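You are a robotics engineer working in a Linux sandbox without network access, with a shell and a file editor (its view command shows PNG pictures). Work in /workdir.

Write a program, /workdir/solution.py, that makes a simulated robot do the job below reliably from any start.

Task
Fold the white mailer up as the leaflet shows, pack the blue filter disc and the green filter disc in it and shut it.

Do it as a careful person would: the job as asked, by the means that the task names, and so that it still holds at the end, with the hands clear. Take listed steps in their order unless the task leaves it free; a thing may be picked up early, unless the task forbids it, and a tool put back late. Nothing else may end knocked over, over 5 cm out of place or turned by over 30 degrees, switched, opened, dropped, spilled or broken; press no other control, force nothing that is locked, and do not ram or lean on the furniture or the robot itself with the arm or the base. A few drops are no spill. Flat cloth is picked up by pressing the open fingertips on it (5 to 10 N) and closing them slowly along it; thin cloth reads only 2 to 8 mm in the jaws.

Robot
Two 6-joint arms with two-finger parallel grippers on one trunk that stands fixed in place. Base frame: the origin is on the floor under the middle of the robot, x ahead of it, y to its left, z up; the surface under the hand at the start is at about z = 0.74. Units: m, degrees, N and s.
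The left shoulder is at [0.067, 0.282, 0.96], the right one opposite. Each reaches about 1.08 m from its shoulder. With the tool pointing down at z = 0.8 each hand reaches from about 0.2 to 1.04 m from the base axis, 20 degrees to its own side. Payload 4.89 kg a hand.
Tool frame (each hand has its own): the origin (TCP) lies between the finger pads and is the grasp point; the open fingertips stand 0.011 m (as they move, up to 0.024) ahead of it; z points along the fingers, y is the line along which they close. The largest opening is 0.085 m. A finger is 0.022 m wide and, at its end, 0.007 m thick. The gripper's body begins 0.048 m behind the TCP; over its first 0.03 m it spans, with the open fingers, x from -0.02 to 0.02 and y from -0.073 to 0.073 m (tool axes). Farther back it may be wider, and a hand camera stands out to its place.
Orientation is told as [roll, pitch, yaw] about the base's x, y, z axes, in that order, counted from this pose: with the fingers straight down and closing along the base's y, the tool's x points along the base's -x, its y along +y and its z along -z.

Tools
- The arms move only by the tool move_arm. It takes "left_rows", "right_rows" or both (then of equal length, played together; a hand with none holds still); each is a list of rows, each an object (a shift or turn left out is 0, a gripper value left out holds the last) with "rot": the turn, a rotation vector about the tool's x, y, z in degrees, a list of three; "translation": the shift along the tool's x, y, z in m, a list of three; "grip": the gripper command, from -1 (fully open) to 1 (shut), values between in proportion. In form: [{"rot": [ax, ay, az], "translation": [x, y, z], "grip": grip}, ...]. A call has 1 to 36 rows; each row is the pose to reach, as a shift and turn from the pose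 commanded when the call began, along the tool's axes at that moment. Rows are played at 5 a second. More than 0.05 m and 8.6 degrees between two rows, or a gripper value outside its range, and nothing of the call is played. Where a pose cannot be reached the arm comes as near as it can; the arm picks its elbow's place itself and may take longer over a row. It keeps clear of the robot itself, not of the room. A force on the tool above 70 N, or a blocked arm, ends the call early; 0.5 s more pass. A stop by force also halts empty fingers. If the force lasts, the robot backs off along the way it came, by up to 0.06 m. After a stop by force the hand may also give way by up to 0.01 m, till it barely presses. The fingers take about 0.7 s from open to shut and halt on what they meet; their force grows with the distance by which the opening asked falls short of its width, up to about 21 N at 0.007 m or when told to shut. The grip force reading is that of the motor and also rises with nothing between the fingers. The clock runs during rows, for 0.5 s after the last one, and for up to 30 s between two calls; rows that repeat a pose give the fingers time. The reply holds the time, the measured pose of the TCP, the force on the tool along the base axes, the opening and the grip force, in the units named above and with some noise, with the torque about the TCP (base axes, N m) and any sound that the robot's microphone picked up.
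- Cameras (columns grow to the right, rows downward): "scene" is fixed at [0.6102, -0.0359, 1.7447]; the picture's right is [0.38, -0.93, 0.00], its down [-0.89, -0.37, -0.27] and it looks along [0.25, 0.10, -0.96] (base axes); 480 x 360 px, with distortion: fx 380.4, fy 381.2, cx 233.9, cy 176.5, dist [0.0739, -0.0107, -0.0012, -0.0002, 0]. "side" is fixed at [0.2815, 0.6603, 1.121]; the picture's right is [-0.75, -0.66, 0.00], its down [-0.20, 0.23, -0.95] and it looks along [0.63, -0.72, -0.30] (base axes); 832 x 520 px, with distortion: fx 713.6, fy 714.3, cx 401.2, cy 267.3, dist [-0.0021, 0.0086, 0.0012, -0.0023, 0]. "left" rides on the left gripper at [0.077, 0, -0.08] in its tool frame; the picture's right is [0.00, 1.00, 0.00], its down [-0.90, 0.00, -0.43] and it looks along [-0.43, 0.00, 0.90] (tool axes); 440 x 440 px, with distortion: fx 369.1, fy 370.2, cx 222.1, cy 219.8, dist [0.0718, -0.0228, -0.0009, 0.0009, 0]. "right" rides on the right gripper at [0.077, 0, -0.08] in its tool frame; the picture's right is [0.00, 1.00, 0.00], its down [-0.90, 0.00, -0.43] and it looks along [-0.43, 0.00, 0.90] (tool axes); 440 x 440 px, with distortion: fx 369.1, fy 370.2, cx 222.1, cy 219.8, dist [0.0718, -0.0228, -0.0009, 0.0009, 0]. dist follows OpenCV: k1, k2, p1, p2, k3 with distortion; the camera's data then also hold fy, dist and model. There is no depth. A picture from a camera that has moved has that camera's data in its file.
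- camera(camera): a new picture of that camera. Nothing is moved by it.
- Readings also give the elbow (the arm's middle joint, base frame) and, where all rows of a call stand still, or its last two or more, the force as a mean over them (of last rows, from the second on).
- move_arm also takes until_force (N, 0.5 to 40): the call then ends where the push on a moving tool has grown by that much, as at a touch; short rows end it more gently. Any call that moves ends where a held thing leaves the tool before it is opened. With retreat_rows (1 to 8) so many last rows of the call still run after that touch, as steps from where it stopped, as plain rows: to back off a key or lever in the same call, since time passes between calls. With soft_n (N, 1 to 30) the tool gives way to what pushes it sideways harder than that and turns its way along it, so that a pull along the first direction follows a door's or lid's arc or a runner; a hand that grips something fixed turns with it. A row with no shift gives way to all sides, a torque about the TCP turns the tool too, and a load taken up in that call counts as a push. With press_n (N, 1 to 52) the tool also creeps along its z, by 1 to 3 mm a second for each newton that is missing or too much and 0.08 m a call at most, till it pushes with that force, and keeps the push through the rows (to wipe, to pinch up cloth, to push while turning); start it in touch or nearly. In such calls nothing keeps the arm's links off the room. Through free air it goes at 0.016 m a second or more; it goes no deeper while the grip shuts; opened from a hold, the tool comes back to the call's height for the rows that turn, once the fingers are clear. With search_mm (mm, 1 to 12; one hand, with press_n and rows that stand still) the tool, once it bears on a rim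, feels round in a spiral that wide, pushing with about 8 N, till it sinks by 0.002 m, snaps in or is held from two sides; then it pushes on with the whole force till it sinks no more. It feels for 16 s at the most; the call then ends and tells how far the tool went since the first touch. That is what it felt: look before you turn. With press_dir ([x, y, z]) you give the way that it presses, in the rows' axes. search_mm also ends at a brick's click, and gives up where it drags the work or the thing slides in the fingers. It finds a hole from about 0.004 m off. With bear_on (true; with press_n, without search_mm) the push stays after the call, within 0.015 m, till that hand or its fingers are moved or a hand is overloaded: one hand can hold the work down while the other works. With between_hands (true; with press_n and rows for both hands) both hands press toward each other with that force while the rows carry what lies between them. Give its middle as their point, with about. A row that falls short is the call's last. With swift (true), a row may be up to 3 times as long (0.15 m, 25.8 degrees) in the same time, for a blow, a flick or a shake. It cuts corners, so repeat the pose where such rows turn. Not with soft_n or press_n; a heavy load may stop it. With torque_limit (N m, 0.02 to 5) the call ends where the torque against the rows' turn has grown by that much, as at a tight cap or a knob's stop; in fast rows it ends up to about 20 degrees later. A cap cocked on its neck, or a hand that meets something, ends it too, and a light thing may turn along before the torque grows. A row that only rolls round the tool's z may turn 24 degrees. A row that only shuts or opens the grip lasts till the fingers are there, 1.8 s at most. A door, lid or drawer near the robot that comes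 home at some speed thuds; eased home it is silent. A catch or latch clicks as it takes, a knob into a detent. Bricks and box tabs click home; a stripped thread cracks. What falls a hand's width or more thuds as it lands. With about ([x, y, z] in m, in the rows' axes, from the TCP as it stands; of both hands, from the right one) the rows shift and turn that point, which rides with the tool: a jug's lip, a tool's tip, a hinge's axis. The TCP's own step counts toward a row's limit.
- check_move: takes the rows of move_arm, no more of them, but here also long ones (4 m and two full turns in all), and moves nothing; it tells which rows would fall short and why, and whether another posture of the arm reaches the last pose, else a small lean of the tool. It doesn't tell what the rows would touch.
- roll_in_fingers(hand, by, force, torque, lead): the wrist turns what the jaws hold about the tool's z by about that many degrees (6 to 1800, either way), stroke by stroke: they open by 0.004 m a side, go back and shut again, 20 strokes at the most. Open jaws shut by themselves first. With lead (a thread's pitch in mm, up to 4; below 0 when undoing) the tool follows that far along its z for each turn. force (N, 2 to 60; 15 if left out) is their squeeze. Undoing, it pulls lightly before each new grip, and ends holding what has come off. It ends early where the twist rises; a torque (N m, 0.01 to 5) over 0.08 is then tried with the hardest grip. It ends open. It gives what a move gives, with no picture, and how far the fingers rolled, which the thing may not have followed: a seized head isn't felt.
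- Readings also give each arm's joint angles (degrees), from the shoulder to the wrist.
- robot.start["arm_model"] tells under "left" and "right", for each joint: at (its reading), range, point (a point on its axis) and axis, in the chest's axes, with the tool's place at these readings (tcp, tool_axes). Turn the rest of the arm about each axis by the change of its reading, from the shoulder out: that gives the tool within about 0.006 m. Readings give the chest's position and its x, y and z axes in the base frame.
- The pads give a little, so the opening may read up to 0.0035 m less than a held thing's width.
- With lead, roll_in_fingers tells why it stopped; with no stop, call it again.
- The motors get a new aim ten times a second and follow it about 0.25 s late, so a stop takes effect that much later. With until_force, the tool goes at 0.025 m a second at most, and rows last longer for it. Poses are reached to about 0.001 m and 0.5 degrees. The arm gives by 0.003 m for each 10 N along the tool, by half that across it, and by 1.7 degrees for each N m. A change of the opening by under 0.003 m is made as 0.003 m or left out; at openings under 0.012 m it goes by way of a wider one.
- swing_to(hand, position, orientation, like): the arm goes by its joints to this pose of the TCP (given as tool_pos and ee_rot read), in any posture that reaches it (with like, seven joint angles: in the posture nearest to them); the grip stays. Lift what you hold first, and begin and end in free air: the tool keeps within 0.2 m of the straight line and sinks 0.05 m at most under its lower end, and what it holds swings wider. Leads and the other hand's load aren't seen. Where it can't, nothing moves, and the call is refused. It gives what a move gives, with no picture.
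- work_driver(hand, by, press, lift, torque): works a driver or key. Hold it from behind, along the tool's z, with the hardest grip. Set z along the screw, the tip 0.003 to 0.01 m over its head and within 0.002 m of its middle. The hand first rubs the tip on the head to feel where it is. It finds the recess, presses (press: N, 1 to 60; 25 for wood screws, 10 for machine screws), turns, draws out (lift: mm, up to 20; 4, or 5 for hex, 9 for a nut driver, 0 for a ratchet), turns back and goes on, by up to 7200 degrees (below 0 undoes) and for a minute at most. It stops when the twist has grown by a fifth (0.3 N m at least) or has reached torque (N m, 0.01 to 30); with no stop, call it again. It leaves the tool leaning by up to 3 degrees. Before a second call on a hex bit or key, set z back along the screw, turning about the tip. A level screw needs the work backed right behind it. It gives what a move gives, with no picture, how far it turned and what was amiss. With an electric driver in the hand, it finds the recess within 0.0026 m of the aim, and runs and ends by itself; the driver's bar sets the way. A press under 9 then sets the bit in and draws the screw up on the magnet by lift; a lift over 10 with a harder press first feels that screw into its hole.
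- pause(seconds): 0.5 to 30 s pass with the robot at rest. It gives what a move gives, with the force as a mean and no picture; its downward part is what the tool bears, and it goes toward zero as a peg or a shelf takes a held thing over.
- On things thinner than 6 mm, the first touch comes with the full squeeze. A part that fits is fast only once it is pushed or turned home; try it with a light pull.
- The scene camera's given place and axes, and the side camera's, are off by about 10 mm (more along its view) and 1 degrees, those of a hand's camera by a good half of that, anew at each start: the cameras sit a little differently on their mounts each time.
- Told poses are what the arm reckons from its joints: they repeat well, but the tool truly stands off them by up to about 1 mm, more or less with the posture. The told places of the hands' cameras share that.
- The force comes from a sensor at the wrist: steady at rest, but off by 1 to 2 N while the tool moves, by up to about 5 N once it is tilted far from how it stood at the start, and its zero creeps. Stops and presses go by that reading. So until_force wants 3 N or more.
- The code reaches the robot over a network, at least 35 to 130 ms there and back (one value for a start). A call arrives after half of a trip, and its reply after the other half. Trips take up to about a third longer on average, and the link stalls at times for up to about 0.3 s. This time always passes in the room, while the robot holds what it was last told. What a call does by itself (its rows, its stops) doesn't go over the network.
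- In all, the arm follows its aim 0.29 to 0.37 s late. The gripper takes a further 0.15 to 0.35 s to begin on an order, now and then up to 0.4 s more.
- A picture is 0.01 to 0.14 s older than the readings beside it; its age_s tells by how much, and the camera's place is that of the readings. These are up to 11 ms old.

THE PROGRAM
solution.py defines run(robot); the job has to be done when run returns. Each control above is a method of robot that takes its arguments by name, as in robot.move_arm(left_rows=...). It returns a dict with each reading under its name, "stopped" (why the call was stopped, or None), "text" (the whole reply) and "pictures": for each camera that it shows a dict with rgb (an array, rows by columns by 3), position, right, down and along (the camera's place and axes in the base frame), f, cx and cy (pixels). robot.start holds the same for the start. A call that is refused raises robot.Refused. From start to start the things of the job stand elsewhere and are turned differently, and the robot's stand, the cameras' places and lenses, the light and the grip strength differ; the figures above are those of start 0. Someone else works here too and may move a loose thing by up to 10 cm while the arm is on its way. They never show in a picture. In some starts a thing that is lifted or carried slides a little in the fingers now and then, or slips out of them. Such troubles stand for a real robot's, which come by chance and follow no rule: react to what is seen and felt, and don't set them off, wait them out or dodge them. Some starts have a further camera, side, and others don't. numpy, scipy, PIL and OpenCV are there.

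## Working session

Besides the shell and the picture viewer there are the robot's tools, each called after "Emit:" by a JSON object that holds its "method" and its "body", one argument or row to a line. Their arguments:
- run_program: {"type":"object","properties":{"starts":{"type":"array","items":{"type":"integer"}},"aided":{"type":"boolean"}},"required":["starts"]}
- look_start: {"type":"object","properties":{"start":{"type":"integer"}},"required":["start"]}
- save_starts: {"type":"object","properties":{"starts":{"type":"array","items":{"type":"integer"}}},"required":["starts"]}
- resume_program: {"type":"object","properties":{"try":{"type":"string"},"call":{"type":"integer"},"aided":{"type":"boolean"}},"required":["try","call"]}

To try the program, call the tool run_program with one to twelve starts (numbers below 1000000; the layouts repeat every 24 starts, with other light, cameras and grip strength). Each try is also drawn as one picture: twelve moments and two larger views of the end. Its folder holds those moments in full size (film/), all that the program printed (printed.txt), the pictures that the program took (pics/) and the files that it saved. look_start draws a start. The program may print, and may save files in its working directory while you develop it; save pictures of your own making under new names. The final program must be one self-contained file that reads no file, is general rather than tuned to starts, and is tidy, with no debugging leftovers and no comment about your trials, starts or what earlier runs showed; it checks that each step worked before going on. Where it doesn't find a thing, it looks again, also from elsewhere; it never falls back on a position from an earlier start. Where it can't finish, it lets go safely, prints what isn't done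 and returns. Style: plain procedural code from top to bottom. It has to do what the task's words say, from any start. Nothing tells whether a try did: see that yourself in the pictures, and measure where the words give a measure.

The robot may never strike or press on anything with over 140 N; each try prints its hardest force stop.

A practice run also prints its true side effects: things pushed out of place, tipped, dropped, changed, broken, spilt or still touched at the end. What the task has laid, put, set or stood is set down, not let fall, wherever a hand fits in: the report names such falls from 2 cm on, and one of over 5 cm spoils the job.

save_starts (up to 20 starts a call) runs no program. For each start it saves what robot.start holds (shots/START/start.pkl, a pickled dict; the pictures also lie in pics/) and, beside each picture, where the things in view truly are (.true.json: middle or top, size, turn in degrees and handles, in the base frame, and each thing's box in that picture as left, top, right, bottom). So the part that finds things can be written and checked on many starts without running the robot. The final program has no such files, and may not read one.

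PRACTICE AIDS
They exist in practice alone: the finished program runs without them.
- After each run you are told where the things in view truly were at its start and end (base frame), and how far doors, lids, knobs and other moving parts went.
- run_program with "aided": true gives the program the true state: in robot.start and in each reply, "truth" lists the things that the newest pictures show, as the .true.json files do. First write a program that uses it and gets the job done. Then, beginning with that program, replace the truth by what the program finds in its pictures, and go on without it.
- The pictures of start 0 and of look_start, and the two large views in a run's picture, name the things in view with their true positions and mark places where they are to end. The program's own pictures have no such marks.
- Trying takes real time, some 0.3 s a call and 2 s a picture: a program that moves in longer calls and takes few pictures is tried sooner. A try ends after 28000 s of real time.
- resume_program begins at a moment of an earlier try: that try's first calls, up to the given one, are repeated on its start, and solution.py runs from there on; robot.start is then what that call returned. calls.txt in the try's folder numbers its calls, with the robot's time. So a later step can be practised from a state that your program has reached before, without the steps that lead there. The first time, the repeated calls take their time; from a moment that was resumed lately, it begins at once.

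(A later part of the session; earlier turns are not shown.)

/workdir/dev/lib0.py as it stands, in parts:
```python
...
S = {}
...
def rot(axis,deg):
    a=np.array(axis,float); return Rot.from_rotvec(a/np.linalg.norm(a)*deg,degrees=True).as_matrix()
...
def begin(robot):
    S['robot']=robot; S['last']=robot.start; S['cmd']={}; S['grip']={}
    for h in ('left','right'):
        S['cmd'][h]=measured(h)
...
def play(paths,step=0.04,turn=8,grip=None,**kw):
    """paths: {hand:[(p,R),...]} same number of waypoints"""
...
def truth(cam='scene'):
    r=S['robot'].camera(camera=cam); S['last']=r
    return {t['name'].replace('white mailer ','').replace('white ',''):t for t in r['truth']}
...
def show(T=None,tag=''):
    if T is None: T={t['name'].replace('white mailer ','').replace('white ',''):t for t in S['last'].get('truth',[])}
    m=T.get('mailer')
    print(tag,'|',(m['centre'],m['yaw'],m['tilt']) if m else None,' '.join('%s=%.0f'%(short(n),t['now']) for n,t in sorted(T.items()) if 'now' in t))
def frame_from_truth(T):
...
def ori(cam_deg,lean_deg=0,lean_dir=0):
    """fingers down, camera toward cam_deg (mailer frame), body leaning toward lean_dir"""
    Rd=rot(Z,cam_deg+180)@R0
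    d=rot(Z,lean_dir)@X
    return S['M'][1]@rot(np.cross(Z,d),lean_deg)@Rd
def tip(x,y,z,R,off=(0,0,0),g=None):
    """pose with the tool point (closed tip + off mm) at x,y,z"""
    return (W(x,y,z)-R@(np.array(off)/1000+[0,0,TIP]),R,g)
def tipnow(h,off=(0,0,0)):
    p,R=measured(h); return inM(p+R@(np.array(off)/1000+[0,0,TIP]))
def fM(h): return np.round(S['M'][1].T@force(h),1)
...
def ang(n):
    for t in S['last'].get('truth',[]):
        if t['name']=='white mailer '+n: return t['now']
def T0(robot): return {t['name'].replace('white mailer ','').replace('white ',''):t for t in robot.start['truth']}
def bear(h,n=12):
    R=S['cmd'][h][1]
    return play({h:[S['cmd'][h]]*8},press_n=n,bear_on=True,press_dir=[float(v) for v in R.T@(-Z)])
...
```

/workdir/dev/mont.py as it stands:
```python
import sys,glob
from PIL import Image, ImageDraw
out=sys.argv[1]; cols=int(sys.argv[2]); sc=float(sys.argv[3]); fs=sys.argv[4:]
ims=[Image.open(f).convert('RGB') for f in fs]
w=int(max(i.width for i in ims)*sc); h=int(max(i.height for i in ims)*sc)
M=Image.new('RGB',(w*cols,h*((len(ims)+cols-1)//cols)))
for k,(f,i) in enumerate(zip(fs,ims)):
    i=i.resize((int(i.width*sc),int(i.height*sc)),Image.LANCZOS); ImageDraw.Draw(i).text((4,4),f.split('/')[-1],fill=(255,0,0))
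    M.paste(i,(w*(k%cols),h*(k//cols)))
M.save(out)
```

View /workdir/pics/a.png

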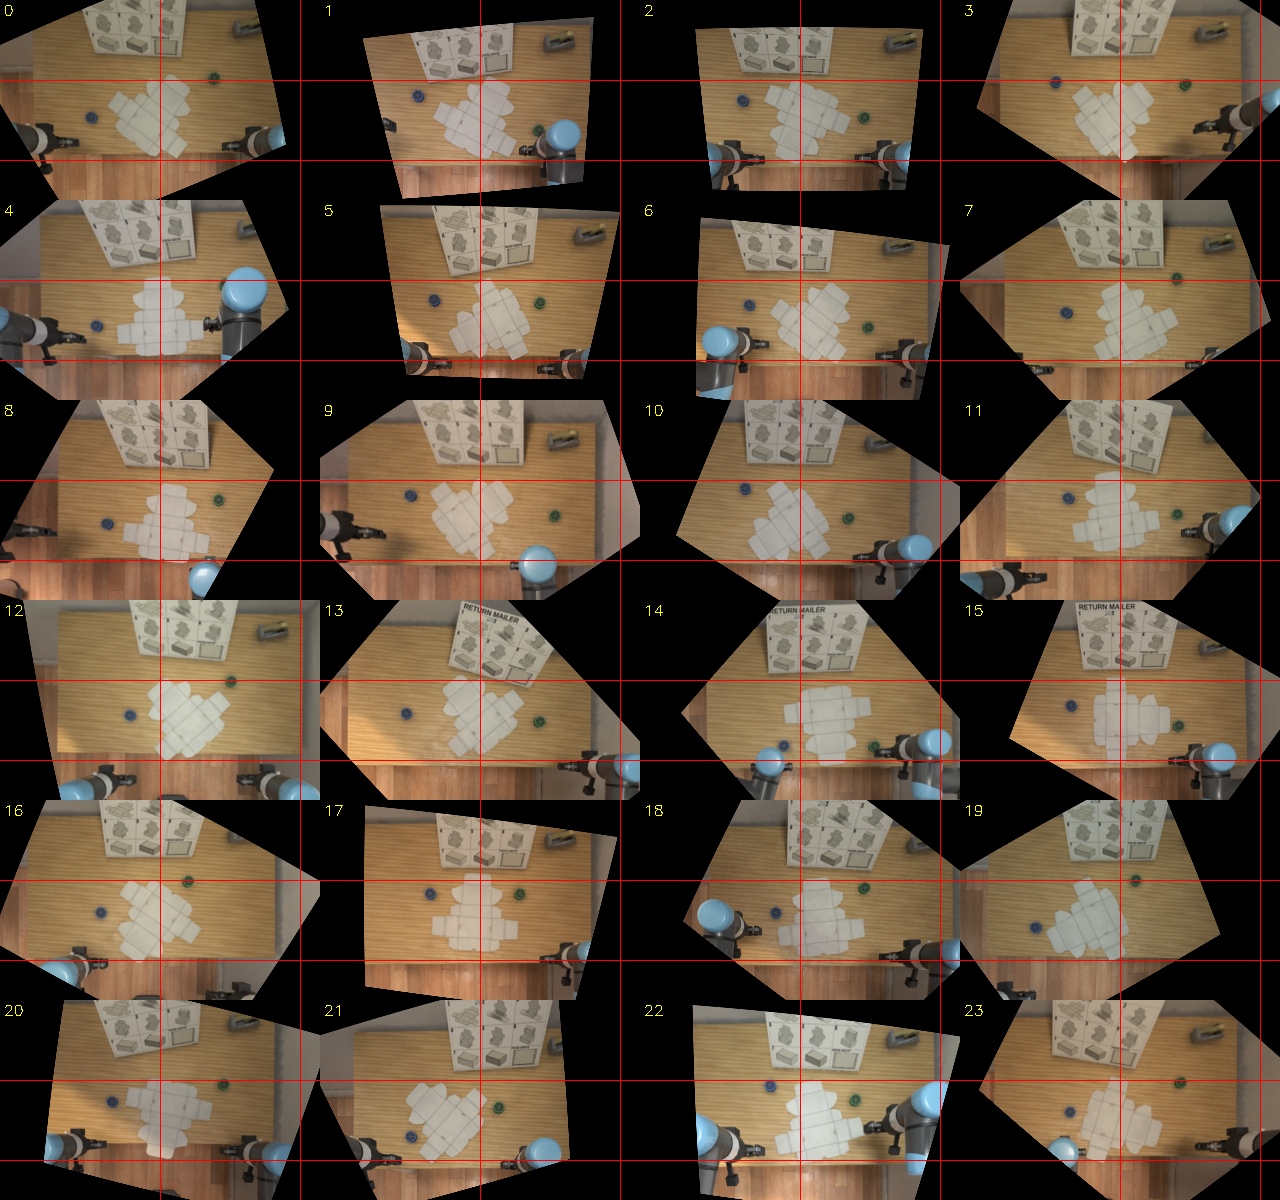

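```bash
cd /workdir/dev; cat > kin.py <<'E'
import pickle,numpy as np
from scipy.spatial.transform import Rotation as Rot
from scipy.optimize import least_squares
AM=pickle.load(open('/workdir/shots/0/start.pkl','rb'))['arm_model']
IDX=[0,1,3,4,5,6]
def fk(h,q):
    m=AM[h]; R=np.eye(3); t=np.zeros(3); pts=[]
    for k,i in enumerate(IDX):
        a=np.array(m['axis'][i]); p=np.array(m['point'][i]); pts.append(R@p+t+[0,0,0.96])
        Q=Rot.from_rotvec(a/np.linalg.norm(a)*(q[k]-m['at'][i]),degrees=True).as_matrix()
        t=t+R@(p-Q@p); R=R@Q
    return R@np.array(m['tcp'])+t+[0,0,0.96], R@np.array(m['tool_axes']).T, np.array(pts)
def home(h): return np.array([AM[h]['at'][i] for i in IDX])
def ik(h,p,R,q0=None):
    if q0 is None: q0=home(h)
    rg=np.array([AM[h]['range'][i] for i in IDX]); rg[5]=[-400,400]
    def f(q):
        a,B,_=fk(h,q); return np.concatenate([(a-p)*1000,Rot.from_matrix(B.T@R).as_rotvec()*300])
    r=least_squares(f,np.clip(q0,rg[:,0]+1e-3,rg[:,1]-1e-3),bounds=(rg[:,0],rg[:,1]))
    return r.x,np.linalg.norm(r.fun)
if __name__=='__main__':
    exec(open('lib0.py').read())
    for h in ('left','right'):
        print(h,AM[h]['point'])
    for cx in (0.66,0.755):
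      S['M']=(np.array([cx,0.04,0.74]),rot(Z,-90)); print('cx',cx)
      for name,h,pose in [
        ('wing out','left',tip(-137,172,0,ori(180))),('wing top','left',tip(-88,213,0,ori(180))),('tuck','left',tip(-50,281,0,ori(180))),
        ('back push 30','left',tip(-50,63,55,ori(180,30,90))),('back push side','left',tip(-50,75,50,ori(-30,55,150))),('back push side2','left',tip(-50,75,50,ori(-90,55,150))),
        ('L side 60','left',tip(-110,70,30,ori(-90,60,180))),('R side 60','right',tip(110,70,30,ori(-90,60,0))),
        ('R side 60 up','right',tip(110,70,30,ori(180,60,0))),('R side 80 wing','right',tip(110,60,120,ori(-90,80,0))),('R side 80 wing up','right',tip(110,60,120,ori(180,80,0))),
        ('R hold','right',tip(40,0,3,ori(-90,30,0))),('R inner','right',tip(222,0,3,ori(-90,0,0))),('R hold far left','right',tip(-40,0,3,ori(-90,0,0))),
        ]:
        q,e=ik(h,*pose[:2]); pts=fk(h,q)[2]
        print(f'  {name:18s} err {e:5.1f}',np.round(q),'w1',np.round(pts[3],2),'w2',np.round(pts[5],2))
E
python3 kin.py
```

```text
left [[0.06, 0.42, 0.0], [0.0672, 0.2822, 0.0], [0.0672, 0.2822, 0.0], [0.1654, 0.4185, 0.4118], [0.5458, 0.4383, 0.3191], [0.5524, 0.3115, 0.3191], [0.6522, 0.3165, 0.219]]
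right [[0.06, -0.42, 0.0], [0.062, -0.282, 0.0], [0.062, -0.282, 0.0], [0.1482, -0.4143, 0.4158], [0.5318, -0.4197, 0.3354], [0.5336, -0.2927, 0.3354], [0.6336, -0.2942, 0.2354]]
cx 0.66
  wing out           err   0.0 [  8.  57.  62. 119.  90. -82.] w1 [0.75 0.32 1.01] w2 [0.83 0.18 0.91]
  wing top           err   0.0 [ 11.  65.  45. 110.  90. -79.] w1 [0.8  0.27 1.01] w2 [0.87 0.13 0.91]
  tuck               err  11.8 [ 12.  86.   2.  89.  90. -78.] w1 [0.86 0.24 1.  ] w2 [0.93 0.09 0.91]
  back push 30       err   0.0 [ 14.  63.  38.  72.  83. -78.] w1 [0.8  0.23 1.07] w2 [0.81 0.09 0.94]
  back push side     err   0.0 [ 1. 58. 61. 83. 45. 45.] w1 [0.76 0.41 1.  ] w2 [0.8  0.21 0.89]
  back push side2    err   0.0 [  1.  58.  61.  83.  45. -15.] w1 [0.76 0.41 1.  ] w2 [0.8  0.21 0.89]
  L side 60          err   0.0 [ -8.  49.  93. 129.  31. -16.] w1 [0.62 0.49 0.93] w2 [0.73 0.29 0.85]
  R side 60          err   0.0 [ -1.  52.  92. 141.  30.  -2.] w1 [ 0.63 -0.43  0.91] w2 [ 0.73 -0.21  0.85]
  R side 60 up       err   0.0 [ -1.  52.  92. 141.  30.  88.] w1 [ 0.63 -0.43  0.91] w2 [ 0.73 -0.21  0.85]
  R side 80 wing     err   0.0 [ -4.  47.  94. 119.  11. -22.] w1 [ 0.62 -0.45  0.94] w2 [ 0.72 -0.23  0.89]
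  R side 80 wing up  err   0.0 [ -4.  47.  94. 119.  11.  68.] w1 [ 0.62 -0.45  0.94] w2 [ 0.72 -0.23  0.89]
  R hold             err   0.0 [ 14.  45.  95. 148.  61.  16.] w1 [ 0.59 -0.28  0.96] w2 [ 0.66 -0.08  0.89]
  R inner            err   0.0 [ 10.  38.  99. 137.  90.  10.] w1 [ 0.58 -0.32  1.01] w2 [ 0.66 -0.18  0.91]
  R hold far left    err   0.0 [ 30.  53.  70. 122.  90.  30.] w1 [ 0.64 -0.08  1.01] w2 [0.66 0.08 0.91]
cx 0.755
  wing out           err   0.0 [  7.  73.  29. 102.  90. -83.] w1 [0.84 0.32 1.01] w2 [0.93 0.18 0.91]
  wing top           err  21.9 [ 10.  86.   2.  91.  90. -80.] w1 [0.86 0.28 1.  ] w2 [0.95 0.14 0.91]
  tuck               err  82.1 [ 10.  87.   2.  99.  89. -80.] w1 [0.86 0.27 0.98] w2 [0.95 0.12 0.9 ]
  back push 30       err  33.2 [ 12.  81.   2.  58.  83. -79.] w1 [0.85 0.25 1.07] w2 [0.87 0.1  0.94]
  back push side     err   0.0 [ 0. 76. 24. 64. 45. 45.] w1 [0.86 0.41 1.  ] w2 [0.9  0.21 0.89]
  back push side2    err   0.0 [  0.  76.  24.  64.  45. -15.] w1 [0.86 0.41 1.  ] w2 [0.9  0.21 0.89]
  L side 60          err   0.0 [ -7.  58.  73. 119.  31. -14.] w1 [0.71 0.49 0.92] w2 [0.82 0.29 0.85]
  R side 60          err   0.0 [ -1.  61.  71. 130.  30.  -2.] w1 [ 0.72 -0.43  0.91] w2 [ 0.82 -0.21  0.85]
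  R side 60 up       err   0.0 [ -1.  61.  71. 130.  30.  88.] w1 [ 0.72 -0.43  0.91] w2 [ 0.82 -0.21  0.85]
  R side 80 wing     err   0.0 [ -4.  57.  74. 111.  11. -19.] w1 [ 0.71 -0.45  0.94] w2 [ 0.81 -0.23  0.89]
  R side 80 wing up  err   0.0 [ -4.  57.  74. 111.  11.  71.] w1 [ 0.71 -0.45  0.94] w2 [ 0.82 -0.23  0.89]
  R hold             err   0.0 [ 12.  53.  77. 137.  61.  14.] w1 [ 0.68 -0.28  0.96] w2 [ 0.75 -0.08  0.89]
  R inner            err   0.0 [  8.  47.  80. 128.  90.   8.] w1 [ 0.67 -0.32  1.01] w2 [ 0.75 -0.18  0.91]
  R hold far left    err   0.0 [ 27.  63.  48. 111.  90.  27.] w1 [ 0.72 -0.08  1.01] w2 [0.75 0.08 0.91]
```

```bash
cd /workdir/dev; cat >> lib0.py <<'E'
def cs(a): a=np.radians(a); return np.cos(a),np.sin(a)
def back(a,r,x):
    c,s=cs(a); return (x,51.5+r*c+1.5*s,1.5+r*s-1.5*c)
def front(a,r,x):
    c,s=cs(a); return (x,-51.5-r*c-1.5*s,1.5+r*s-1.5*c)
def rep(h,tag,o=(0,0,0)):
    show(tag='%s t=%.0f %s %s'%(tag,S['last']['time'],tipnow(h,o),fM(h)))
E
cat > e6.py <<'E'
def run(robot):
    begin(robot)
    frame_from_truth(T0(robot))
    o=(-11,0,0)
    Rr=ori(-90,65,-90); Rl=ori(110)
    play({'right':[tip(0,-25,60,Rr,(11,0,0),g=1)],'left':[tip(-95,209,80,Rl,o,g=1)]})
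    play({'right':[tip(0,-25,4,Rr,(11,0,0),g=1)],'left':[tip(-95,209,5,Rl,o,g=1)]})
    bear('right',25); rep('right','hold')
    truth('side')
    play({'left':[tip(-94,205,0,Rl,o)]*2})
    r=play({'left':[tip(-90,192,0,Rl,o)]},step=0.001,until_force=3); x0,y0,_=tipnow('left',o); rep('left','touch',o)
    r0=y0-51.5-2.5
    play({'left':[tip(*back(0,r0,x0+0.7),Rl,o)]*2}); rep('left','push',o)
    for a0 in (0,10,20,30,40):
        play({'left':[tip(*back(a,r0-a*0.05,x0+0.7),Rl,o) for a in range(a0,a0+11,2)]}); rep('left',a0+10,o)
    truth('side')
    if ang('back wall') is not None and ang('back wall')<10: return
    Rl=ori(95)
    for a,r,x in ((60,140,-90),(75,130,-90),(90,125,-88),(110,120,-80),(125,100,-55)):
        play({'left':[tip(*back(a,r,x),Rl,o)]},step=0.015); rep('left',a,o)
    truth('side')
    for a,r,x in ((125,75,-40),(125,50,-30),(135,50,-30),(143,50,-30),(150,50,-30),(155,50,-30)):
        play({'left':[tip(*back(a,r,x),Rl,o)]},step=0.008); rep('left',a,o)
    truth('side')
    play({'left':[tip(*back(a,r,x),Rl,o) for a,r,x in ((140,50,-30),(120,55,-30),(100,70,-40),(85,110,-60),(70,140,-90))]},step=0.015); rep('left','off',o)
    show(truth('side')); show(truth('scene'))
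E
cat lib0.py e6.py > ../solution.py
```

```text
(no output)
```

Emit:
{"method": "run_program", "body": {
  "starts": [22],
  "aided": true
}}

```text
start 22: the program ran to its end; ended at 24 s after 13 calls; force stops 0; side effects: return box is still touched; picture: runs/014_start22/film.png
truly, at the start (base frame, m): white mailer middle [0.713, -0.091, 0.741], turned -78.0 degrees; blue filter disc middle [0.957, 0.142, 0.749], turned 9.0 degrees; white mailer inside top [0.717, -0.091, 0.743], turned -78.0 degrees; green filter disc middle [0.881, -0.267, 0.749], turned 177.0 degrees; white mailer right inner wall middle [0.75, -0.271, 0.741], turned to -0.0 degrees (shut 90.0, open 0.0); white mailer right front ear middle [0.654, -0.208, 0.741], turned to -0.0 degrees (shut 90.0, open 0.0); white mailer right wall top middle [0.743, -0.238, 0.741], turned to -0.0 degrees (shut 90.0, open 0.0); white mailer right outer wall middle [0.736, -0.204, 0.741], turned to -0.0 degrees (shut 90.0, open 0.0); white mailer right back ear middle [0.814, -0.175, 0.741], turned to 0.0 degrees (shut 90.0, open 0.0); white mailer front wall middle [0.632, -0.108, 0.741], turned to 0.0 degrees (shut 90.0, open 0.0); white mailer left inner wall middle [0.675, 0.088, 0.741], turned to -0.0 degrees (shut 90.0, open 0.0); white mailer back wall middle [0.794, -0.074, 0.741], turned to -0.0 degrees (shut 90.0, open 0.0); white mailer right lid wing middle [0.893, -0.151, 0.741], turned to 0.0 degrees (shut 90.0, open 0.0); white mailer left wall top middle [0.682, 0.055, 0.741], turned to -0.0 degrees (shut 90.0, open 0.0); white mailer left outer wall middle [0.689, 0.021, 0.741], turned to -0.0 degrees (shut 90.0, open 0.0); white mailer left front ear middle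 [0.612, -0.008, 0.741], turned to -0.0 degrees (shut 90.0, open 0.0)
truly, at the end (base frame, m): white mailer middle [0.713, -0.091, 0.741], turned -78.0 degrees; blue filter disc middle [0.957, 0.142, 0.749], turned 9.0 degrees; white mailer inside top [0.716, -0.091, 0.743], turned -78.0 degrees; green filter disc middle [0.881, -0.267, 0.749], turned 177.0 degrees; white mailer front wall middle [0.632, -0.108, 0.742], turned to 0.3 degrees (shut 90.0, open 0.0); white mailer right front ear middle [0.654, -0.209, 0.742], turned to 0.0 degrees (shut 90.0, open 0.0); white mailer left front ear middle [0.612, -0.008, 0.742], turned to 0.0 degrees (shut 90.0, open 0.0); white mailer right outer wall middle [0.736, -0.204, 0.742], turned to 0.0 degrees (shut 90.0, open 0.0); white mailer left outer wall middle [0.689, 0.021, 0.742], turned to 0.0 degrees (shut 90.0, open 0.0); white mailer back wall middle [0.794, -0.074, 0.742], turned to 0.6 degrees (shut 90.0, open 0.0); white mailer left lid wing middle [0.854, 0.035, 0.742], turned to 0.1 degrees (shut 90.0, open 0.0); white mailer left back ear middle [0.771, 0.026, 0.742], turned to 0.0 degrees (shut 90.0, open 0.0); white mailer right wall top middle [0.743, -0.238, 0.742], turned to -0.0 degrees (shut 90.0, open 0.0); white mailer left wall top middle [0.682, 0.055, 0.742], turned to -0.0 degrees (shut 90.0, open 0.0); white mailer right back ear middle [0.814, -0.175, 0.742], turned to 0.0 degrees (shut 90.0, open 0.0); white mailer lid middle [0.874, -0.057, 0.742], turned to -1.0 degrees (shut 90.0, open 0.0)
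truly, parts that move: white mailer right inner wall turns from 90 (shut) to 0 (open) degrees: -0 at the start, -0 to -0 on the way, -0 at the end; white mailer right front ear turns from 90 (shut) to 0 (open) degrees: -0 at the start, -0 to -0 on the way, 0 at the end; white mailer right wall top turns from 90 (shut) to 0 (open) degrees: -0 at the start, -0 to -0 on the way, -0 at the end; white mailer right outer wall turns from 90 (shut) to 0 (open) degrees: -0 at the start, -0 to -0 on the way, 0 at the end; white mailer right back ear turns from 90 (shut) to 0 (open) degrees: 0 at the start, 0 to 0 on the way, 0 at the end; white mailer front wall turns from 90 (shut) to 0 (open) degrees: 0 at the start, 0 to 0.3 on the way, 0.3 at the end; white mailer left inner wall turns from 90 (shut) to 0 (open) degrees: -0 at the start, -0 to -0 on the way, -0 at the end; white mailer back wall turns from 90 (shut) to 0 (open) degrees: -0 at the start, -0 to 12.4 on the way, 0.6 at the end
   NOTE ['left hand out of reach, approached as far as the arm can: row 19 (row 19: joint 3 at its end (1 is at the shoulder); short by 0.009 m and 3.0 degrees)']
   SHORT left 0.0088 3.1
hold t=8 [ -0.4 -20.9  12. ] [-0.4 -1.8 24.6] | ([0.713, -0.091, 0.741], -78.0, 0) BW=-0 FW=0 LBE=0 LFE=0 LLW=-0 LOW=0 LWT=-0 L=-0 RFE=0 ROW=0 RWT=-0 TF=-0
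touch t=12 [-93.1 200.4   0.5] [-0.3  1.6  0. ] | ([0.713, -0.091, 0.741], -78.0, 0) BW=0 FW=0 LBE=0 LFE=0 LLW=0 LOW=0 LWT=-0 L=-0 RFE=0 ROW=0 RWT=-0 TF=-0
push t=13 [-93.1 200.3  -0. ] [-0.9  8.2  0.6] | ([0.713, -0.091, 0.741], -78.0, 0) BW=-0 FW=0 LBE=0 LFE=0 LLW=-0 LOW=0 LWT=-0 L=-0 RFE=0 ROW=0 RWT=-0 TF=0
10 t=15 [-93.5 198.   24.7] [-1.6  6.1 -0.1] | ([0.713, -0.091, 0.741], -78.0, 0) BW=6 FW=0 LBE=0 LFE=0 LLW=4 LOW=0 LWT=-0 L=5 RFE=0 ROW=0 RWT=-0 TF=0
20 t=17 [-93.2 190.7  50.2] [-2.1  5.5 -0.2] | ([0.713, -0.091, 0.741], -78.0, 0) BW=12 FW=0 LBE=0 LFE=0 LLW=7 LOW=0 LWT=-0 L=11 RFE=0 ROW=0 RWT=-0 TF=0
30 t=19 [-92.  178.3  72.3] [0.5 0.5 0. ] | ([0.713, -0.091, 0.741], -78.0, 0) BW=1 FW=0 LBE=0 LFE=0 LLW=0 LOW=0 LWT=-0 L=-1 RFE=0 ROW=0 RWT=-0 TF=0
40 t=22 [-92.5 164.1  92.7] [ 0.1  0.3 -0.3] | ([0.713, -0.091, 0.741], -78.0, 0) BW=1 FW=0 LBE=0 LFE=0 LLW=0 LOW=0 LWT=-0 L=-1 RBE=0 RFE=0 ROW=0 RWT=-0
50 t=24 [-92.7 146.2 110.1] [ 0.1  0.2 -0.1] | ([0.713, -0.091, 0.741], -78.0, 0) BW=1 FW=0 LBE=0 LFE=0 LLW=0 LOW=0 LWT=-0 L=-1 RBE=0 RFE=0 ROW=0 RWT=-0
```

```bash
cd /workdir; cat > dev/v.sh <<'E'
#!/bin/bash
# v.sh pattern cols scale [n]  -> montage of the latest run
d=$(ls -d /workdir/runs/* | tail -1)
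python3 /workdir/dev/mont.py /workdir/pics/a.png $2 $3 $(ls $d/pics/*$1*.png | grep -v /000_ | tail -n ${4:-12})
E
chmod +x dev/v.sh; dev/v.sh side 3 0.7
```

```text
(no output)
```

```bash
cd /workdir; ls; ls dev runs; cat dev/lib0.py; cat dev/e6.py; cat dev/v.sh
```

```text
dev
m1.py
m2.py
pics
runs
shots
solution.py
start0
dev:
e1.py
e2.py
e3.py
e4.py
e5.py
e6.py
kin.py
lib0.py
mont.py
r2.py
r3.py
rect.py
v.sh

runs:
003_start0
004_start4
005_start4
006_start4
007_start4
008_start4
009_start4
010_start4
011_start4
012_start4
013_start4
014_start22
import numpy as np, cv2, pickle, json
from scipy.spatial.transform import Rotation as Rot, Slerp
np.set_printoptions(precision=4,suppress=True,linewidth=200)
R0 = np.diag([-1.0, 1.0, -1.0])
S = {}
TIP=0.024
def rpy(r,p,y): return Rot.from_euler('xyz',[r,p,y],degrees=True).as_matrix()@R0
def to_rpy(R): return Rot.from_matrix(R@R0.T).as_euler('xyz',degrees=True)
def rot(axis,deg):
    a=np.array(axis,float); return Rot.from_rotvec(a/np.linalg.norm(a)*deg,degrees=True).as_matrix()
X,Y,Z=np.eye(3)
def begin(robot):
    S['robot']=robot; S['last']=robot.start; S['cmd']={}; S['grip']={}
    for h in ('left','right'):
        S['cmd'][h]=measured(h)
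def measured(h):
    r=S['last']; return np.array(r[h+'_tool_pos'],float), rpy(*r[h+'_ee_rot'])
def force(h): return np.array(S['last'][h+'_wrist_force'])
def play(paths,step=0.04,turn=8,grip=None,**kw):
    """paths: {hand:[(p,R),...]} same number of waypoints"""
    hs=list(paths); n=len(paths[hs[0]]); dense={h:[] for h in hs}; prev={h:S['cmd'][h] for h in hs}
    for i in range(n):
        k=1; dd={}
        for h in hs:
            p,R=paths[h][i][:2]; p0,Ra=prev[h]
            rv=Rot.from_matrix(Ra.T@R).as_rotvec(degrees=True); d=np.array(p)-p0; dd[h]=(d,rv)
            k=max(k,int(np.ceil(max(np.linalg.norm(d)/step,np.linalg.norm(rv)/turn)-1e-6)))
        for h in hs:
            p0,Ra=prev[h]; d,rv=dd[h]
            g=paths[h][i][2] if len(paths[h][i])>2 else (grip or {}).get(h)
            for j in range(1,k+1): dense[h].append((p0+d*j/k,Ra@Rot.from_rotvec(rv*j/k,degrees=True).as_matrix(),g))
            prev[h]=dense[h][-1][:2]
    N=len(dense[hs[0]])
    for a in range(0,N,36):
        args={}
        for h in hs:
            p0,Ra=S['cmd'][h]; rows=[]
            for p,R,g in dense[h][a:a+36]:
                row={'rot':[float(v) for v in Rot.from_matrix(Ra.T@R).as_rotvec(degrees=True)],'translation':[float(v) for v in Ra.T@(p-p0)]}
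                if g is not None: row['grip']=float(g)
                rows.append(row)
            args[h+'_rows']=rows
        r=S['robot'].move_arm(**args,**kw); S['last']=r
        extra=[l for l in r['text'].split('\n') if not l.startswith(('time','left_','right_','chest','left joints','right joints'))]
        if extra and not r['stopped']: print('   NOTE',extra)
        bad=False
        for h in hs:
            want=dense[h][a:a+36][-1][:2]; got=measured(h)
            e=np.linalg.norm(want[0]-got[0]); ea=np.degrees(Rot.from_matrix(want[1].T@got[1]).magnitude())
            if r['stopped'] or e>0.008 or ea>4 or 'press_n' in kw:
                if not r['stopped'] and 'press_n' not in kw: print('   SHORT',h,round(e,4),round(ea,1)); bad=True
                S['cmd'][h]=got
            else: S['cmd'][h]=want
        if r['stopped'] or bad: return r
    return r
def go(h,p,R,g=None,**kw): return play({h:[(np.array(p,float),R,g)]},**kw)
def truth(cam='scene'):
    r=S['robot'].camera(camera=cam); S['last']=r
    return {t['name'].replace('white mailer ','').replace('white ',''):t for t in r['truth']}
def short(n): return ''.join(w[0] for w in n.split()).upper()
def show(T=None,tag=''):
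    if T is None: T={t['name'].replace('white mailer ','').replace('white ',''):t for t in S['last'].get('truth',[])}
    m=T.get('mailer')
    print(tag,'|',(m['centre'],m['yaw'],m['tilt']) if m else None,' '.join('%s=%.0f'%(short(n),t['now']) for n,t in sorted(T.items()) if 'now' in t))
def frame_from_truth(T):
    m=T['mailer']; a=np.radians(m['yaw']); c=np.array(m['centre'])
    pts=[];
    ref={'left inner wall':(-153,0),'right inner wall':(153,0),'left wall top':(-146.3,0),'right wall top':(146.3,0),'lid':(0,114.5),'tuck flap':(0,214.1),'left lid wing':(-72,162.7),'right lid wing':(72,162.7),
     'left front ear':(-80,-83.8),'right front ear':(80,-83.8),'left back ear':(-80,83.8),'right back ear':(80,83.8)}
    ref2={'left outer wall':(-83.2,0),'right outer wall':(83.2,0),'front wall':(0,-51.5),'back wall':(0,51.5)}
    flat=all(abs(t['now'])<3 for t in T.values() if 'now' in t)
    A=[(0,0)];B=[c[:2]]
    for n,v in list(ref2.items())+(list(ref.items()) if flat else []):
        if n in T: A.append(v); B.append(T[n]['pivot'][:2])
    A=np.array(A)/1000;B=np.array(B)
    if flat:
        a0=A-A.mean(0); b0=B-B.mean(0)
        a=np.arctan2((a0[:,0]*b0[:,1]-a0[:,1]*b0[:,0]).sum(),(a0*b0).sum())
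    R=rot(Z,np.degrees(a)); o=(B-A@R[:2,:2].T).mean(0)
    S['M']=(np.array([o[0],o[1],0.74]),R)
def W(x,y,z):
    o,R=S['M']; return o+R@np.array([x,y,z])/1000
def inM(p):
    o,R=S['M']; return np.round(R.T@(np.array(p)-o)*1000,1)
def ori(cam_deg,lean_deg=0,lean_dir=0):
    """fingers down, camera toward cam_deg (mailer frame), body leaning toward lean_dir"""
    Rd=rot(Z,cam_deg+180)@R0
    d=rot(Z,lean_dir)@X
    return S['M'][1]@rot(np.cross(Z,d),lean_deg)@Rd
def tip(x,y,z,R,off=(0,0,0),g=None):
    """pose with the tool point (closed tip + off mm) at x,y,z"""
    return (W(x,y,z)-R@(np.array(off)/1000+[0,0,TIP]),R,g)
def tipnow(h,off=(0,0,0)):
    p,R=measured(h); return inM(p+R@(np.array(off)/1000+[0,0,TIP]))
def fM(h): return np.round(S['M'][1].T@force(h),1)
def hold(h,n=3): return play({h:[S['cmd'][h]]*n})
def ang(n):
    for t in S['last'].get('truth',[]):
        if t['name']=='white mailer '+n: return t['now']
def T0(robot): return {t['name'].replace('white mailer ','').replace('white ',''):t for t in robot.start['truth']}
def bear(h,n=12):
    R=S['cmd'][h][1]
    return play({h:[S['cmd'][h]]*8},press_n=n,bear_on=True,press_dir=[float(v) for v in R.T@(-Z)])
def resume(robot):
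    begin(robot); T=truth('side'); T.update(truth('scene')); frame_from_truth(T); show(T,'resume'); return T
def cs(a): a=np.radians(a); return np.cos(a),np.sin(a)
def back(a,r,x):
    c,s=cs(a); return (x,51.5+r*c+1.5*s,1.5+r*s-1.5*c)
def front(a,r,x):
    c,s=cs(a); return (x,-51.5-r*c-1.5*s,1.5+r*s-1.5*c)
def rep(h,tag,o=(0,0,0)):
    show(tag='%s t=%.0f %s %s'%(tag,S['last']['time'],tipnow(h,o),fM(h)))
def run(robot):
    begin(robot)
    frame_from_truth(T0(robot))
    o=(-11,0,0)
    Rr=ori(-90,65,-90); Rl=ori(110)
    play({'right':[tip(0,-25,60,Rr,(11,0,0),g=1)],'left':[tip(-95,209,80,Rl,o,g=1)]})
    play({'right':[tip(0,-25,4,Rr,(11,0,0),g=1)],'left':[tip(-95,209,5,Rl,o,g=1)]})
    bear('right',25); rep('right','hold')
    truth('side')
    play({'left':[tip(-94,205,0,Rl,o)]*2})
    r=play({'left':[tip(-90,192,0,Rl,o)]},step=0.001,until_force=3); x0,y0,_=tipnow('left',o); rep('left','touch',o)
    r0=y0-51.5-2.5
    play({'left':[tip(*back(0,r0,x0+0.7),Rl,o)]*2}); rep('left','push',o)
    for a0 in (0,10,20,30,40):
        play({'left':[tip(*back(a,r0-a*0.05,x0+0.7),Rl,o) for a in range(a0,a0+11,2)]}); rep('left',a0+10,o)
    truth('side')
    if ang('back wall') is not None and ang('back wall')<10: return
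    Rl=ori(95)
    for a,r,x in ((60,140,-90),(75,130,-90),(90,125,-88),(110,120,-80),(125,100,-55)):
        play({'left':[tip(*back(a,r,x),Rl,o)]},step=0.015); rep('left',a,o)
    truth('side')
    for a,r,x in ((125,75,-40),(125,50,-30),(135,50,-30),(143,50,-30),(150,50,-30),(155,50,-30)):
        play({'left':[tip(*back(a,r,x),Rl,o)]},step=0.008); rep('left',a,o)
    truth('side')
    play({'left':[tip(*back(a,r,x),Rl,o) for a,r,x in ((140,50,-30),(120,55,-30),(100,70,-40),(85,110,-60),(70,140,-90))]},step=0.015); rep('left','off',o)
    show(truth('side')); show(truth('scene'))
#!/bin/bash
# v.sh pattern cols scale [n]  -> montage of the latest run
d=$(ls -d /workdir/runs/* | tail -1)
python3 /workdir/dev/mont.py /workdir/pics/a.png $2 $3 $(ls $d/pics/*$1*.png | grep -v /000_ | tail -n ${4:-12})
```

View /workdir/pics/a.png

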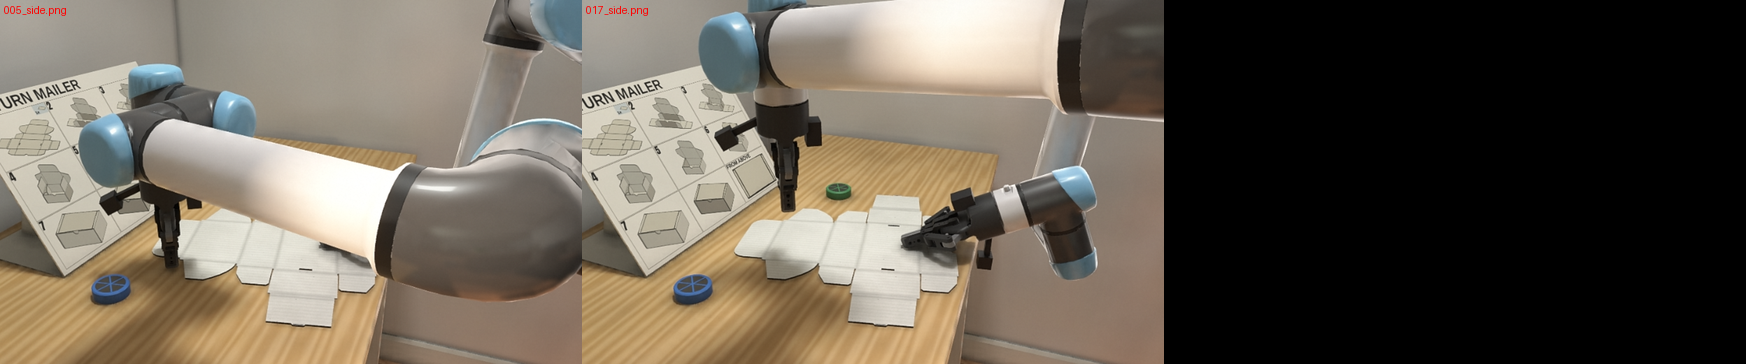

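View /workdir/start0/pics/000_scene.png

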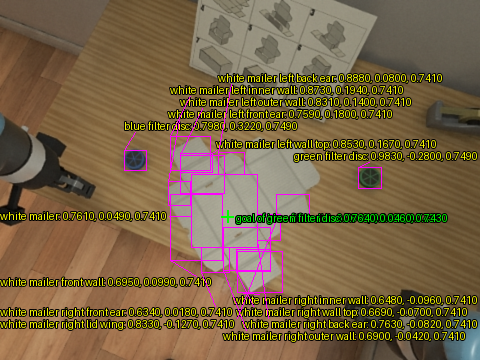

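```bash
cd /workdir; for g in osmesa egl glfw; do MUJOCO_GL=$g timeout 60 python3 -c "
import mujoco
m=mujoco.MjModel.from_xml_string('<mujoco><worldbody><geom size=\"1\"/></worldbody></mujoco>')
d=mujoco.MjData(m); r=mujoco.Renderer(m,100,100); r.update_scene(d); print('$g',r.render().shape)
" 2>&1 | tail -1; done; cat dev/kin.py; cat dev/rect.py; nproc; free -g | head -2; python3 -c "import numba" ; which gcc g++ cc
```

```text
AttributeError: 'NoneType' object has no attribute 'glGetError'
AttributeError: 'NoneType' object has no attribute 'eglQueryString'
mujoco.FatalError: an OpenGL platform library has not been loaded into this process, this most likely means that a valid OpenGL context has not been created before mjr_makeContext was called
import pickle,numpy as np
from scipy.spatial.transform import Rotation as Rot
from scipy.optimize import least_squares
AM=pickle.load(open('/workdir/shots/0/start.pkl','rb'))['arm_model']
IDX=[0,1,3,4,5,6]
def fk(h,q):
    m=AM[h]; R=np.eye(3); t=np.zeros(3); pts=[]
    for k,i in enumerate(IDX):
        a=np.array(m['axis'][i]); p=np.array(m['point'][i]); pts.append(R@p+t+[0,0,0.96])
        Q=Rot.from_rotvec(a/np.linalg.norm(a)*(q[k]-m['at'][i]),degrees=True).as_matrix()
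        t=t+R@(p-Q@p); R=R@Q
    return R@np.array(m['tcp'])+t+[0,0,0.96], R@np.array(m['tool_axes']).T, np.array(pts)
def home(h): return np.array([AM[h]['at'][i] for i in IDX])
def ik(h,p,R,q0=None):
    if q0 is None: q0=home(h)
    rg=np.array([AM[h]['range'][i] for i in IDX]); rg[5]=[-400,400]
    def f(q):
        a,B,_=fk(h,q); return np.concatenate([(a-p)*1000,Rot.from_matrix(B.T@R).as_rotvec()*300])
    r=least_squares(f,np.clip(q0,rg[:,0]+1e-3,rg[:,1]-1e-3),bounds=(rg[:,0],rg[:,1]))
    return r.x,np.linalg.norm(r.fun)
if __name__=='__main__':
    exec(open('lib0.py').read())
    for h in ('left','right'):
        print(h,AM[h]['point'])
    for cx in (0.66,0.755):
      S['M']=(np.array([cx,0.04,0.74]),rot(Z,-90)); print('cx',cx)
      for name,h,pose in [
        ('wing out','left',tip(-137,172,0,ori(180))),('wing top','left',tip(-88,213,0,ori(180))),('tuck','left',tip(-50,281,0,ori(180))),
        ('back push 30','left',tip(-50,63,55,ori(180,30,90))),('back push side','left',tip(-50,75,50,ori(-30,55,150))),('back push side2','left',tip(-50,75,50,ori(-90,55,150))),
        ('L side 60','left',tip(-110,70,30,ori(-90,60,180))),('R side 60','right',tip(110,70,30,ori(-90,60,0))),
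        ('R side 60 up','right',tip(110,70,30,ori(180,60,0))),('R side 80 wing','right',tip(110,60,120,ori(-90,80,0))),('R side 80 wing up','right',tip(110,60,120,ori(180,80,0))),
        ('R hold','right',tip(40,0,3,ori(-90,30,0))),('R inner','right',tip(222,0,3,ori(-90,0,0))),('R hold far left','right',tip(-40,0,3,ori(-90,0,0))),
        ]:
        q,e=ik(h,*pose[:2]); pts=fk(h,q)[2]
        print(f'  {name:18s} err {e:5.1f}',np.round(q),'w1',np.round(pts[3],2),'w2',np.round(pts[5],2))
import pickle,numpy as np,cv2
def project(pic,P):
    d=P-pic['position']; z=d@pic['along']; x=d@pic['right']/z; y=d@pic['down']/z
    k1,k2,p1,p2,k3=pic['dist']; r2=x*x+y*y; f=1+k1*r2+k2*r2**2+k3*r2**3
    return np.stack([pic['f']*(x*f+2*p1*x*y+p2*(r2+2*x*x))+pic['cx'],pic['fy']*(y*f+p1*(r2+2*y*y)+2*p2*x*y)+pic['cy']],-1)
if __name__=='__main__':
    out,(o,R)=pickle.load(open('runs/011_start4/views.pkl','rb'))
    sc=2
    xs=np.arange(-240,240,1/sc); ys=np.arange(300,-140,-1/sc)
    G=np.stack(np.meshgrid(xs,ys),-1); P=o+np.concatenate([G,np.full(G.shape[:2]+(1,),3.0)],-1)/1000@R.T
    ims=[]
    for p in out:
        print(R.T@(p['position']-o),R.T@p['along'])
        uv=project(p,P).astype(np.float32); im=cv2.remap(p['rgb'],uv[...,0],uv[...,1],cv2.INTER_CUBIC)
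        ims.append(im)
    M=np.vstack([np.hstack(ims[:4]),np.hstack(ims[4:]+[ims[0]*0])])
    cv2.imwrite('pics/a.png',cv2.resize(M,None,fx=.4,fy=.4,interpolation=cv2.INTER_AREA)[...,::-1])
2
               total        used        free      shared  buff/cache   available
Mem:               3           0           3           0           0           3Traceback (most recent call last):
  File "<string>", line 1, in <module>
    import numba
ModuleNotFoundError: No module named 'numba'
which: no gcc in (/usr/local/sbin:/usr/local/bin:/usr/sbin:/usr/bin:/sbin:/bin)
which: no g++ in (/usr/local/sbin:/usr/local/bin:/usr/sbin:/usr/bin:/sbin:/bin)
which: no cc in (/usr/local/sbin:/usr/local/bin:/usr/sbin:/usr/bin:/sbin:/bin)
```

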